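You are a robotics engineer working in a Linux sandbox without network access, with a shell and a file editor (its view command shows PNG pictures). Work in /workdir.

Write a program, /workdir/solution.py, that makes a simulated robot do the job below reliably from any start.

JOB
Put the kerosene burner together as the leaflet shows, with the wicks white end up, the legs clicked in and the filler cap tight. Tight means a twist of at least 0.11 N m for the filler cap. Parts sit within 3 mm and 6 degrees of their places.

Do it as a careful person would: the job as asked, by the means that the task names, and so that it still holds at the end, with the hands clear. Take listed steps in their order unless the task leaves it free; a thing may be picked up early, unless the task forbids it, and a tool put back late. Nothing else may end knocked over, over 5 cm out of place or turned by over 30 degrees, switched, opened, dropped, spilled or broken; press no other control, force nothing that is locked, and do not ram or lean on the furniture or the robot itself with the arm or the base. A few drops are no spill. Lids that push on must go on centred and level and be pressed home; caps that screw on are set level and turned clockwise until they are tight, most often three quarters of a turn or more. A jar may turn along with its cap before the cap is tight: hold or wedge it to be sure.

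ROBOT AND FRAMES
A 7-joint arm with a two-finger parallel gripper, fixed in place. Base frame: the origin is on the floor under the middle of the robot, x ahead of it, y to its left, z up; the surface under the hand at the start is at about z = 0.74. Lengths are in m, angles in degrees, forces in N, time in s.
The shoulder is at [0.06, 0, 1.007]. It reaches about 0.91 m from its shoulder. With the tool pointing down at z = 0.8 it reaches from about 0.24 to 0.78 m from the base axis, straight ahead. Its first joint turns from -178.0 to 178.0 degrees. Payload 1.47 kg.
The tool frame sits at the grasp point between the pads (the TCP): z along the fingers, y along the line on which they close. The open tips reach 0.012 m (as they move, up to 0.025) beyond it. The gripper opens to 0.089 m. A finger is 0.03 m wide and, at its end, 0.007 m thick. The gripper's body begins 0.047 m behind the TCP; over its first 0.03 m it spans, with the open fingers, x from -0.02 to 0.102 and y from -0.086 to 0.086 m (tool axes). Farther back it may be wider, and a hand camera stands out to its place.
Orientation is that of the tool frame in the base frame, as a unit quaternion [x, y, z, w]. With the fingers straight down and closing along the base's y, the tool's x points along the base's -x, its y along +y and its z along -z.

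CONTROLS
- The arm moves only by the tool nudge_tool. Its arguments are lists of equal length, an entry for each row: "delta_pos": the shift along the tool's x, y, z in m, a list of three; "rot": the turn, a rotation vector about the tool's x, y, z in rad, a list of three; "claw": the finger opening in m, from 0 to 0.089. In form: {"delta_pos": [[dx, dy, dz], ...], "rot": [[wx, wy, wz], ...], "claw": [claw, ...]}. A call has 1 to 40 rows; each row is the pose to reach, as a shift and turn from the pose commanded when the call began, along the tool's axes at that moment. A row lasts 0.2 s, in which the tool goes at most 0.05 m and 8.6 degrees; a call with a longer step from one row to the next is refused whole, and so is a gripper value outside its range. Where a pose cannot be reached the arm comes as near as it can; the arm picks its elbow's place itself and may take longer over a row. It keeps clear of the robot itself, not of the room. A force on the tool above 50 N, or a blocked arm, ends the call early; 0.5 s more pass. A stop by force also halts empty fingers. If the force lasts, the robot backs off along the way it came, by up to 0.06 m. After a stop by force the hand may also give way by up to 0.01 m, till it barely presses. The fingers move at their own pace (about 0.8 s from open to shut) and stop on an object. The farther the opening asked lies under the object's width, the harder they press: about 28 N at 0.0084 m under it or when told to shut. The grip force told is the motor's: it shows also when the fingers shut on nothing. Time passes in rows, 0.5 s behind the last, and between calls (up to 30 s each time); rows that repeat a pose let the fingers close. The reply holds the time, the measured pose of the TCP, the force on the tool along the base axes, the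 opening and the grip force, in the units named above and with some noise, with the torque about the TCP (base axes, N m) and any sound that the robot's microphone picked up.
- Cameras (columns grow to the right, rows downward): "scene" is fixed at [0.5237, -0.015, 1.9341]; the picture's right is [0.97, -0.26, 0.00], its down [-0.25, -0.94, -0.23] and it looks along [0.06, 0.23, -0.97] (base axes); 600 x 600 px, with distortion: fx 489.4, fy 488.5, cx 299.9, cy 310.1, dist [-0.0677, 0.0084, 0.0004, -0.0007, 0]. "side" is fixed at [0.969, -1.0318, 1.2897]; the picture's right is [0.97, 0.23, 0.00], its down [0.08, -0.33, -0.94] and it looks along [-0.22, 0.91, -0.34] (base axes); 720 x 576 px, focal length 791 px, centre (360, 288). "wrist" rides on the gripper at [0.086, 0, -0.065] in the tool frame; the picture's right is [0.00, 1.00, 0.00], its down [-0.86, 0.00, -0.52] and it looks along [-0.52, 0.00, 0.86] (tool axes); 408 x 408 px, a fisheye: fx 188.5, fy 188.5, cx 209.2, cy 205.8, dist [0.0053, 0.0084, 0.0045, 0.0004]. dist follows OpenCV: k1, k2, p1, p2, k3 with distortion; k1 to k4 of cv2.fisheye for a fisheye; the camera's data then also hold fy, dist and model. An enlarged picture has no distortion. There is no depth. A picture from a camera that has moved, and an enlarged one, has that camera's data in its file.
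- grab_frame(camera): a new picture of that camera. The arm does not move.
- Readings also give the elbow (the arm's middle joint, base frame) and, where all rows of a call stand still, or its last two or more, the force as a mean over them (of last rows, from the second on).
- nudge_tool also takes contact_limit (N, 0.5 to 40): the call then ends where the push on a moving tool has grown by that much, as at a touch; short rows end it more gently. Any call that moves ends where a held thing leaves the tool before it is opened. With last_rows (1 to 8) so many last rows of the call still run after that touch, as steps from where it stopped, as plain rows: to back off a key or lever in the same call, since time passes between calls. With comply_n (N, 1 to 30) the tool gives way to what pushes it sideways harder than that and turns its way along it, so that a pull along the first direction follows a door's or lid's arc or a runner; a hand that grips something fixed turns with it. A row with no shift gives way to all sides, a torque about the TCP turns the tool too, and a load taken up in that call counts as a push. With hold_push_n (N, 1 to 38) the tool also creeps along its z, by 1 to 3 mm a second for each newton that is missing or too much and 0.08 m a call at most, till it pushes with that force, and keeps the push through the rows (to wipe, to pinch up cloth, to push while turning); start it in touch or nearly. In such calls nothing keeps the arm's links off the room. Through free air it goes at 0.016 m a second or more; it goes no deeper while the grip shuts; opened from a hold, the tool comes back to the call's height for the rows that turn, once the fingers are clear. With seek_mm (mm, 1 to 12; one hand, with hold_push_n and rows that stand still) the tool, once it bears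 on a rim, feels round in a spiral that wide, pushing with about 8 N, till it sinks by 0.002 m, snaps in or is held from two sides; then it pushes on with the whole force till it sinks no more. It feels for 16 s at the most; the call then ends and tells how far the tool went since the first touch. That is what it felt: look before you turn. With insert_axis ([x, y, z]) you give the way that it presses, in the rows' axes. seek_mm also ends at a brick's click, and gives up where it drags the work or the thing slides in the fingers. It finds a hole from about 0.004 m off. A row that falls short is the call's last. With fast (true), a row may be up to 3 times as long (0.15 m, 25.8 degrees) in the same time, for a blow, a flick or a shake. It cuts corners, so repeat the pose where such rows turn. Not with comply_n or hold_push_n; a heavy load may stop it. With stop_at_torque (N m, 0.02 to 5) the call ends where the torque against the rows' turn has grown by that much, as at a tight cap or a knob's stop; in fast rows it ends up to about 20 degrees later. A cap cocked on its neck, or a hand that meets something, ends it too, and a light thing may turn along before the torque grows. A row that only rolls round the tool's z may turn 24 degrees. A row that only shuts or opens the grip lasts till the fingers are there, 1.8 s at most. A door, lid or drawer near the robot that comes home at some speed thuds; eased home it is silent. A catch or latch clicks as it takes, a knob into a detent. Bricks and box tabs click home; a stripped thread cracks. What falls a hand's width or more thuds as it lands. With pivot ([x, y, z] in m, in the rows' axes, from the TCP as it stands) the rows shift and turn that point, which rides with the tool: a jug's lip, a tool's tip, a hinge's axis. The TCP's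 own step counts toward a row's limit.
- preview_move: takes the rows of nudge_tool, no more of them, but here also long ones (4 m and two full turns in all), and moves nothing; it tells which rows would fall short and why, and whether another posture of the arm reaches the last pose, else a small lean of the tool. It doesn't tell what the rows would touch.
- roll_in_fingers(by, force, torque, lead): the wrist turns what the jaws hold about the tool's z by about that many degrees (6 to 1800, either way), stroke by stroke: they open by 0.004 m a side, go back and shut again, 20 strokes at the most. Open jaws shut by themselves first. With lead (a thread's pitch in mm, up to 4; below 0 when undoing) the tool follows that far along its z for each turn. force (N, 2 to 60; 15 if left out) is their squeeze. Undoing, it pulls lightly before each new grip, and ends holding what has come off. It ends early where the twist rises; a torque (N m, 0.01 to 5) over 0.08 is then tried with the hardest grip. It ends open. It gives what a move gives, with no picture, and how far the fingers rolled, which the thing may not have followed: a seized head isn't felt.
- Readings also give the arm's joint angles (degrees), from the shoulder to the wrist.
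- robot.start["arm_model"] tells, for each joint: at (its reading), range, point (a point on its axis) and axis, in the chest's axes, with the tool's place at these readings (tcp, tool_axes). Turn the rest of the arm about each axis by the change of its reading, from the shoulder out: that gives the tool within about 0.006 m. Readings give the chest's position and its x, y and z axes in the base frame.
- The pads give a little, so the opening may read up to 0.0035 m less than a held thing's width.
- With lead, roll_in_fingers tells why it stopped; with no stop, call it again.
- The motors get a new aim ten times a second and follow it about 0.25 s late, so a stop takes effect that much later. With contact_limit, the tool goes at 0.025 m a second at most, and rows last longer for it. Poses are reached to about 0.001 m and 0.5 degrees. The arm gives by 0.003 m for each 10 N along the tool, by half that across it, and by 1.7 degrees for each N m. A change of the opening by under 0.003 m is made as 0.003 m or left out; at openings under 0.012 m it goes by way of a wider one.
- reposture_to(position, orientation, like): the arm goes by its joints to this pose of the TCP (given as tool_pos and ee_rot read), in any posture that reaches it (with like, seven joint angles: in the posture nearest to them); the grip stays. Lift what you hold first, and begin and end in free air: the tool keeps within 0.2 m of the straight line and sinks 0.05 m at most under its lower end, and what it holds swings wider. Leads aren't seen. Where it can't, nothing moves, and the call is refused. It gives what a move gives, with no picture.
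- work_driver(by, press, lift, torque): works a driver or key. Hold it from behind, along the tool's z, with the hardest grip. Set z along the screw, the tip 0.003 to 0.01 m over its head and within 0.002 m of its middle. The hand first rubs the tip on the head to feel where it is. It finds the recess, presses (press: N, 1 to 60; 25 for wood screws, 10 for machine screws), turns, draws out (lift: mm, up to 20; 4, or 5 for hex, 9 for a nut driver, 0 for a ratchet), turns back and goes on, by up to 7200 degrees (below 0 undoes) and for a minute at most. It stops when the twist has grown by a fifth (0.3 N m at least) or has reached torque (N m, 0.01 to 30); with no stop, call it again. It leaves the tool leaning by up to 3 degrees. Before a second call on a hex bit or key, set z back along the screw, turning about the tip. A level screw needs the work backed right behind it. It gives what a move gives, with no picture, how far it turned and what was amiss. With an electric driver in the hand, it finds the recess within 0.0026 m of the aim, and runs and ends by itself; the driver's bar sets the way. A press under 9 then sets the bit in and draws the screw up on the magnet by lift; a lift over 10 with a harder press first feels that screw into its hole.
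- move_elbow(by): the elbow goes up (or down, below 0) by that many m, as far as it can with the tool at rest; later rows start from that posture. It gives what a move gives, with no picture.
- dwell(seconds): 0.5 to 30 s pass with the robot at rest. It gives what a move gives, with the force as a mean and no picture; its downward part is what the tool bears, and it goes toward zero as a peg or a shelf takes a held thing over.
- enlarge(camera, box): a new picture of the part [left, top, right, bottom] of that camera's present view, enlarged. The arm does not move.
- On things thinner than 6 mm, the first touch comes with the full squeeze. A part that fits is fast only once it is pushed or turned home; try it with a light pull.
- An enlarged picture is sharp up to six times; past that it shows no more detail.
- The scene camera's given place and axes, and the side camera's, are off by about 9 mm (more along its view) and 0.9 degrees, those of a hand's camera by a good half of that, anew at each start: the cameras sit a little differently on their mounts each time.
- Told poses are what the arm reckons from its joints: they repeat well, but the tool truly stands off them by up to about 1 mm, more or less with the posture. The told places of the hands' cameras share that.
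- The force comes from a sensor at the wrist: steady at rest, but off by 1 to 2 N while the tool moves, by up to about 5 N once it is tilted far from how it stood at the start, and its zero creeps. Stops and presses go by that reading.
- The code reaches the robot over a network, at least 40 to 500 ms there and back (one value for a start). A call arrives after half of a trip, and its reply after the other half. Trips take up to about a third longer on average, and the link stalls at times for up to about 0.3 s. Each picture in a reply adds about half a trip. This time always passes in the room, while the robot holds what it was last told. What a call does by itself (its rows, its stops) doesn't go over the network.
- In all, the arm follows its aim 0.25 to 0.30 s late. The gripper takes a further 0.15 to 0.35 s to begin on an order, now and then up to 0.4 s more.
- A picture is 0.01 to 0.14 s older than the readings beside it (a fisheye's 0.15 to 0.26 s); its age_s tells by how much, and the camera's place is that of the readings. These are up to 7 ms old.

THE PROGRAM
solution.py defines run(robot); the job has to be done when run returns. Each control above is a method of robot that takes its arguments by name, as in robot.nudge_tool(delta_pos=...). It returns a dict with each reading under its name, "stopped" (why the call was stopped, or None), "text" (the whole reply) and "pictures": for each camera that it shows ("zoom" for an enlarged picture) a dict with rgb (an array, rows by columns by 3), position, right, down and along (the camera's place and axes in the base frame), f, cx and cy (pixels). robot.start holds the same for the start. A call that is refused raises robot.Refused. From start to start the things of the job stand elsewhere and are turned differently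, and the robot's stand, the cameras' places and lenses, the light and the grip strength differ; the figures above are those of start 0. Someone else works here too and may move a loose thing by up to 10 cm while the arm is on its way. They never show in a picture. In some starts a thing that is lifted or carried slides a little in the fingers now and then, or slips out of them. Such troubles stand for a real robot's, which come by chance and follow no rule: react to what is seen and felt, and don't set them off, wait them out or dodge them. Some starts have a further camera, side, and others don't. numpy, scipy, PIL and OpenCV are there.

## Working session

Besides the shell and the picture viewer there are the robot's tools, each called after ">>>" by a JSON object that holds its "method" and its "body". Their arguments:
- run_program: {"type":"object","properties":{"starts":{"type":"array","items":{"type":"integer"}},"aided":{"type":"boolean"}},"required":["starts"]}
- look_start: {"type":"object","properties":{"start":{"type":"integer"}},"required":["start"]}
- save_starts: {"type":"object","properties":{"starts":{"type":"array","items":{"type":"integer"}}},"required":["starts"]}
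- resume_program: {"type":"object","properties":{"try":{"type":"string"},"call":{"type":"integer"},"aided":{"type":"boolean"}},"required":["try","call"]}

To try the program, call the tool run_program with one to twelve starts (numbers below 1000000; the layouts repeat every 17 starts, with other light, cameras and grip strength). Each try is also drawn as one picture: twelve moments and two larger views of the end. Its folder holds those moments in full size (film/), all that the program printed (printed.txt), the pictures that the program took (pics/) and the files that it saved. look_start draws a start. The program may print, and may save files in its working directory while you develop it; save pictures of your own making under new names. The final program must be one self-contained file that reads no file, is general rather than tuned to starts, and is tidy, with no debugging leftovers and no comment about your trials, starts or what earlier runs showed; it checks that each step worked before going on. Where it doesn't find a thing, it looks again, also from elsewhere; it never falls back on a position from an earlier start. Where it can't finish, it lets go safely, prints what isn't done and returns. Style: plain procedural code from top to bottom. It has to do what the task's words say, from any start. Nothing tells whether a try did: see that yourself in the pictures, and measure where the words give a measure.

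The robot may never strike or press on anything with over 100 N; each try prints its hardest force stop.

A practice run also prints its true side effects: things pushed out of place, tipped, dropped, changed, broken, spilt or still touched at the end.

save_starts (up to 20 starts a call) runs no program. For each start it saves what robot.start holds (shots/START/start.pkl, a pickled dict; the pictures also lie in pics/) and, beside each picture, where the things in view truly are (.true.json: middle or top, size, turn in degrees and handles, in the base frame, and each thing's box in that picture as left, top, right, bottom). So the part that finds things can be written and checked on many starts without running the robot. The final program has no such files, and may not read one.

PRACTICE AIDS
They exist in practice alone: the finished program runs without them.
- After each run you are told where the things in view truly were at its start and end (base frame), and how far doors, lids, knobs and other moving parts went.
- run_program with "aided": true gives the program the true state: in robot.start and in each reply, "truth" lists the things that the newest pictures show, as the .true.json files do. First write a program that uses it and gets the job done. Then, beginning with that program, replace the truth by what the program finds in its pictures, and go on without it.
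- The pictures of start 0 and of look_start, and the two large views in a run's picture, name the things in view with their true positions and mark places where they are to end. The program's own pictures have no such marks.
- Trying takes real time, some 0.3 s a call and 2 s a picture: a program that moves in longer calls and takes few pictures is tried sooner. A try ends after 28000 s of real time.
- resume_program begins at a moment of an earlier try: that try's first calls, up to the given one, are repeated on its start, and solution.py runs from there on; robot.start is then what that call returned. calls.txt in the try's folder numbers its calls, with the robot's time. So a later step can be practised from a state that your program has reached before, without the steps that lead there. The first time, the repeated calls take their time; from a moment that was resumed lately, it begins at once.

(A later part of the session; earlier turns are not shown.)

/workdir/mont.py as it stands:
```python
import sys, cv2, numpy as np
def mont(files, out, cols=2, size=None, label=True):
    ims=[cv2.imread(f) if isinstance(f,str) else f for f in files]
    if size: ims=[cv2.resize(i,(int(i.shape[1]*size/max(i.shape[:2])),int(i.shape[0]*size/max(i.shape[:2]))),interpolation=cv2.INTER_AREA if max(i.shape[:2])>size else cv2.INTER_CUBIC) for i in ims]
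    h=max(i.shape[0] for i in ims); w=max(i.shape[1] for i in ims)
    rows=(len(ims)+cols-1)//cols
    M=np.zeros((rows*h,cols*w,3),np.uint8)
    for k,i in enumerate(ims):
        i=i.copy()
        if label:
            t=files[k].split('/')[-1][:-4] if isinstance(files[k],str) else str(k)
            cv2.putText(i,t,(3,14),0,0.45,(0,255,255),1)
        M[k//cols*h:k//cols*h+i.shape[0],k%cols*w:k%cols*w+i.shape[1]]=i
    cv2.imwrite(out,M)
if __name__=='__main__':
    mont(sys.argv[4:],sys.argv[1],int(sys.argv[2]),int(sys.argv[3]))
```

```bash
cd /workdir
cat > old/col.py <<'EOF'
import pickle,json,cv2,numpy as np
np.set_printoptions(precision=2,suppress=True,linewidth=200)
D={}
for s in range(37):
    st=pickle.load(open(f'shots/{s}/start.pkl','rb'));c=st['pictures']['scene'];T=json.load(open(f'shots/{s}/pics/000_scene.true.json'))['things']
    L=np.log(c['rgb'].astype(np.float32)+4);F=np.dstack([L[...,0]-L[...,1],L[...,2]-L[...,1],L.mean(2)])
    m=(F[...,0]>.2)&(F[...,1]<-.2)&(F[...,0]<.7)
    tab=np.median(F[m],0);D.setdefault('tab',[]).append(tab);D.setdefault('tabsd',[]).append(np.percentile(abs(F[m]-tab),80,0));D.setdefault('frac',[]).append([m.mean()]*3)
    for t in T:
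        l,u,r,b=t['box'];x,y=(l+r)//2,(u+b)//2;w=r-l
        if t['name']=='filler cap':v=F[y-1:y+2,x-1:x+2]
        elif t['name']=='flame spreader':v=F[y-w//3:y+w//3,x-w//3:x+w//3]
        elif t['name']=='kerosene tank':v=F[u:b,l:r];v=v[v[...,1]>.2]
        elif t['name']=='pot ring':v=F[y-3:y+3,l+w//12:l+w//8]
        elif 'tube' in t['name'] and 'wick' not in t['name'] or 'jacket' in t['name']:v=F[y-w//3:y+w//3,x-w//3:x+w//3]
        else:continue
        if v.size:D.setdefault(t['name'],[]).append(np.median(v.reshape(-1,3),0)-tab)
for k,v in D.items():
    v=np.array(v);print(k,len(v),*np.percentile(v,[0,10,50,90,100],0).T)
for s in (0,2,3,4,5):
    out=[]
    for l in pickle.load(open(f'runs/007_start{s}/log.pkl','rb'))[5:-2]:
        L=np.log(l['pic']['rgb'].astype(np.float32)+4);F=np.dstack([L[...,0]-L[...,1],L[...,2]-L[...,1],L.mean(2)]);m=(F[...,0]>.2)&(F[...,1]<-.2)&(F[...,0]<.7);out.append(np.median(F[m],0))
    print(s,*np.percentile(out,[0,50,100],0).T)
EOF
python3 old/col.py
```

```text
Traceback (most recent call last):
  File "/workdir/old/col.py", line 10, in <module>
    l,u,r,b=t['box'];x,y=(l+r)//2,(u+b)//2;w=r-l
            ~^^^^^^^
KeyError: 'box'
```

```bash
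cd /workdir && sed -i "s/        l,u,r,b=t\['box'\]/        if 'box' not in t:continue\n        l,u,r,b=t['box']/" old/col.py && python3 old/col.py && python3 mont.py v/a.png 7 280 shots/{17..36}/pics/000_scene.png && python3 -c "
import json
for s in (0,17,34,3,20):print([(t['centre'],t['yaw']) for t in json.load(open(f'shots/{s}/pics/000_scene.true.json'))['things'] if t['name'] in('kerosene tank','pot ring','filler cap')])"
```

```text
tab 37 [0.21 0.22 0.28 0.31 0.35] [-0.37 -0.36 -0.31 -0.25 -0.23] [4.12 4.38 4.54 4.68 4.84]
tabsd 37 [0.01 0.02 0.03 0.04 0.05] [0.03 0.04 0.06 0.06 0.08] [0.09 0.12 0.18 0.22 0.47]
frac 37 [0.02 0.2  0.29 0.35 0.38] [0.02 0.2  0.29 0.35 0.38] [0.02 0.2  0.29 0.35 0.38]
kerosene tank 37 [-0.72 -0.66 -0.63 -0.58 -0.48] [0.62 0.7  0.73 0.75 0.83] [-0.24 -0.18 -0.11 -0.    0.18]
inner flame tube 34 [-0.08 -0.04  0.    0.03  0.08] [-0.09  0.01  0.04  0.13  0.15] [-1.27 -1.1  -0.9  -0.77 -0.51]
outer flame tube 36 [-0.07 -0.04 -0.02  0.01  0.02] [-0.02 -0.    0.04  0.09  0.13] [-0.88 -0.81 -0.62 -0.38 -0.25]
burner jacket 37 [-0.28 -0.02  0.01  0.03  0.04] [-0.06 -0.05 -0.03  0.03  0.34] [-0.72 -0.68 -0.5  -0.35  0.96]
flame spreader 37 [-0.12 -0.07 -0.05 -0.04 -0.03] [-0.72 -0.7  -0.67 -0.64 -0.48] [-0.    0.06  0.2   0.52  0.61]
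pot ring 37 [-0.36 -0.32 -0.29 -0.27 -0.2 ] [0.26 0.35 0.36 0.4  0.45] [-1.19 -0.69 -0.45 -0.25  0.21]
filler cap 37 [0.32 0.48 0.56 0.71 0.8 ] [0.23 0.27 0.31 0.34 0.4 ] [-0.19 -0.08  0.04  0.21  0.35]
0 [0.25 0.26 0.28] [-0.33 -0.3  -0.27] [4.3  4.47 4.67]
2 [0.23 0.24 0.27] [-0.34 -0.3  -0.27] [4.19 4.3  4.51]
3 [0.28 0.31 0.33] [-0.4  -0.36 -0.32] [4.46 4.6  4.78]
4 [0.23 0.24 0.25] [-0.3  -0.28 -0.25] [4.48 4.61 4.73]
5 [0.25 0.27 0.3 ] [-0.31 -0.27 -0.25] [4.52 4.61 4.75]
[([0.631, 0.272, 0.788], -36.0), ([0.884, 0.083, 0.756], -57.0), ([0.555, 0.091, 0.748], -95.0)]
[([0.631, 0.272, 0.788], -36.0), ([0.884, 0.083, 0.756], -57.0), ([0.555, 0.091, 0.748], -95.0)]
[([0.631, 0.272, 0.788], -36.0), ([0.884, 0.083, 0.756], -57.0), ([0.555, 0.091, 0.748], -95.0)]
[([0.625, 0.26, 0.788], -53.0), ([0.877, 0.088, 0.756], -40.0), ([0.489, 0.124, 0.748], 172.0)]
[([0.625, 0.26, 0.788], -53.0), ([0.877, 0.088, 0.756], -40.0), ([0.489, 0.124, 0.748], 172.0)]
```

View /workdir/v/a.png

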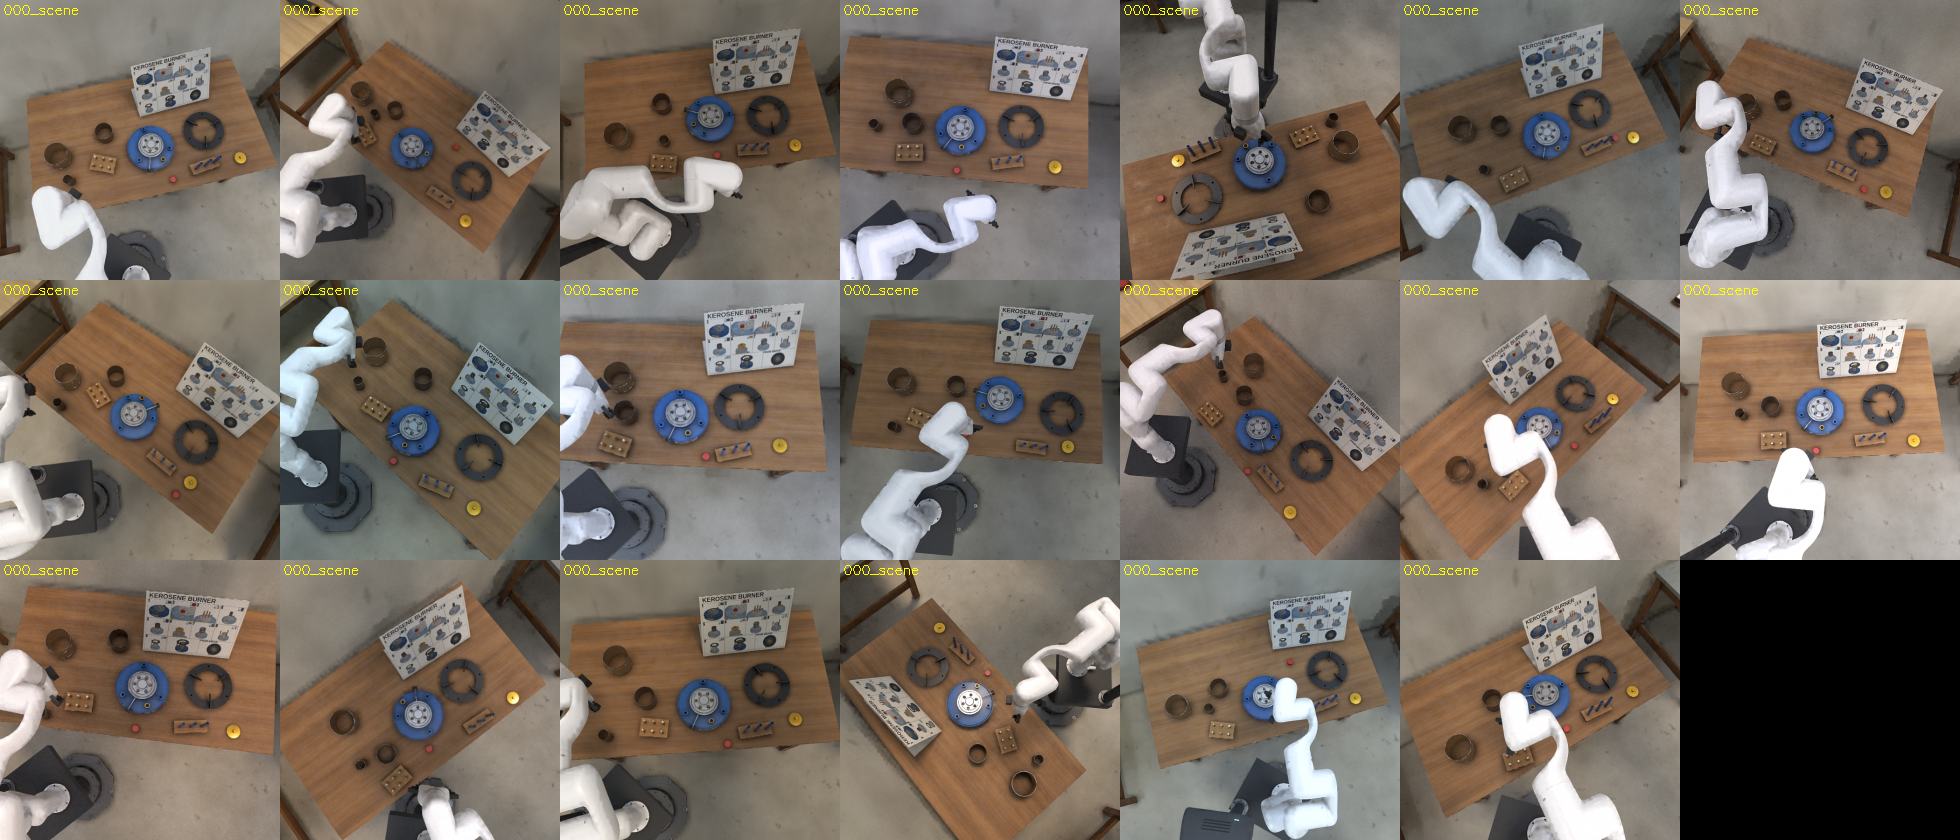

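```bash
cd /workdir && cat old/g2.py | head -30; cat > old/arm.py <<'EOF'
import pickle,cv2,numpy as np,sys
sys.path.insert(0,'.')
from mont import mont
SH=np.array([.06,0,1.007]);ims=[]
for s,k in((3,-2),(3,-1),(2,-1),(2,-2)):
    l=pickle.load(open(f'runs/007_start{s}/log.pkl','rb'))[k];c=l['pic'];T=l['T']
    A=np.array([c['right'],c['down'],c['along']])
    im=cv2.resize(cv2.cvtColor(c['rgb'],cv2.COLOR_RGB2BGR),None,fx=2,fy=2,interpolation=cv2.INTER_CUBIC)
    def dot(P,r,col):
        X=A@(P-c['position']);u=(X[:2]/X[2]*c['f']+[c['cx'],c['cy']])*2;cv2.circle(im,tuple(int(x) for x in u),int(r/X[2]*c['f']*2),col,1);return u
    z=T[:3,2];top=T[:3,3]-.2468*z;d=SH-top;d-=z*(d@z);d/=np.linalg.norm(d);W=top+.076*d;side=np.cross(z,d)
    dot(T[:3,3],.003,(0,0,255));dot(top,.04,(0,255,0));dot(top-.03*z,.04,(0,255,0));u=dot(W,.045,(255,0,0));dot(W+.06*side,.04,(0,0,255));dot(T[:3,3]-.15*z,.04,(0,255,0))
    for t in(.15,.3,.45):dot(W+t*(SH-W),.045,(255,0,255))
    x,y=[int(np.clip(v-350,0,n-700)) for v,n in zip(u,im.shape[1::-1])];ims.append(im[y:y+700,x:x+700])
mont(ims,'v/a.png',2,600)
EOF
python3 old/arm.py
```

```text
from geo import *
L7=pickle.load(open('runs/004_start7/log.pkl','rb'));L8=pickle.load(open('runs/003_start8/log.pkl','rb'))
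V7=[dict(mk(l),s=7) for l in L7[:12]];V8=[dict(mk(l),s=8) for l in L8[:18]]
def pol(x,s,r,a,z):
    a=np.radians(a)+x[f'a{s}'];return np.array([x[f'x{s}']+r*np.cos(a),x[f'y{s}']+r*np.sin(a),z])
cal=lambda x,v:np.array([x[f"e{v['s']}{k}"] for k in range(6)])
x=pickle.load(open('x1.pkl','rb'))
# back-project a few hand points
v=V7[3];e=cal(x,v)
def bp(v,u,z):
    p,A=cam(v,cal(x,v));d=A@np.r_[(np.array(u)-v['c'])/v['f'],1];return p+d*(z-p[2])/d[2]
for nm,a,b,z in [('boss top',290,526,.837),('boss ch',276,539,.834),('plat',157,657,.8306),('plat ch',151,663,.829),('st2',100,716,.826),('st2ch',88,727,.824),('out',55,762,.82),('hole',163,255,.8306)]:
    print(nm,np.linalg.norm(bp(v,(a/2,230),z)-bp(v,(b/2,230),z))/2)
def model(x,v):
    s=v['s'];c=lambda z:pol(x,s,0,0,z)
    C=[circ(c(x['zb']),x['rb'],40),circ(c(x['zo']),x['ro'],90),circ(c(x['z2']),x['r2'],70),circ(c(x['zp']),x['rp'],60),circ(pol(x,s,x['rn'],np.degrees(x['an']),x['zn']),x['rn1'],20),circ(pol(x,s,x['rn'],np.degrees(x['an']),x['zn']),x['rn2'],20)]
    C+=[circ(pol(x,s,x['rh'],60*k,x['zp']),x['rh1'],20) for k in range(6)]+[circ(pol(x,s,x['rs'],90+120*k,x['zs']),x['rs1'],20) for k in range(3)]
    P=np.concatenate([c[0] for c in C]);T=np.concatenate([c[1] for c in C])
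    return P,T,np.ones(len(P),bool)
x.update(rb=.0205,zo=.82,ro=.068,z2=.826,r2=.056,rp=.045,rn1=.012,rn2=.0095,rh1=.008,rs1=.011)
if __name__=='__main__':
    draw(model,x,[V7[3],V7[11],V7[1],V8[11]],cal,'v/a.png')
```

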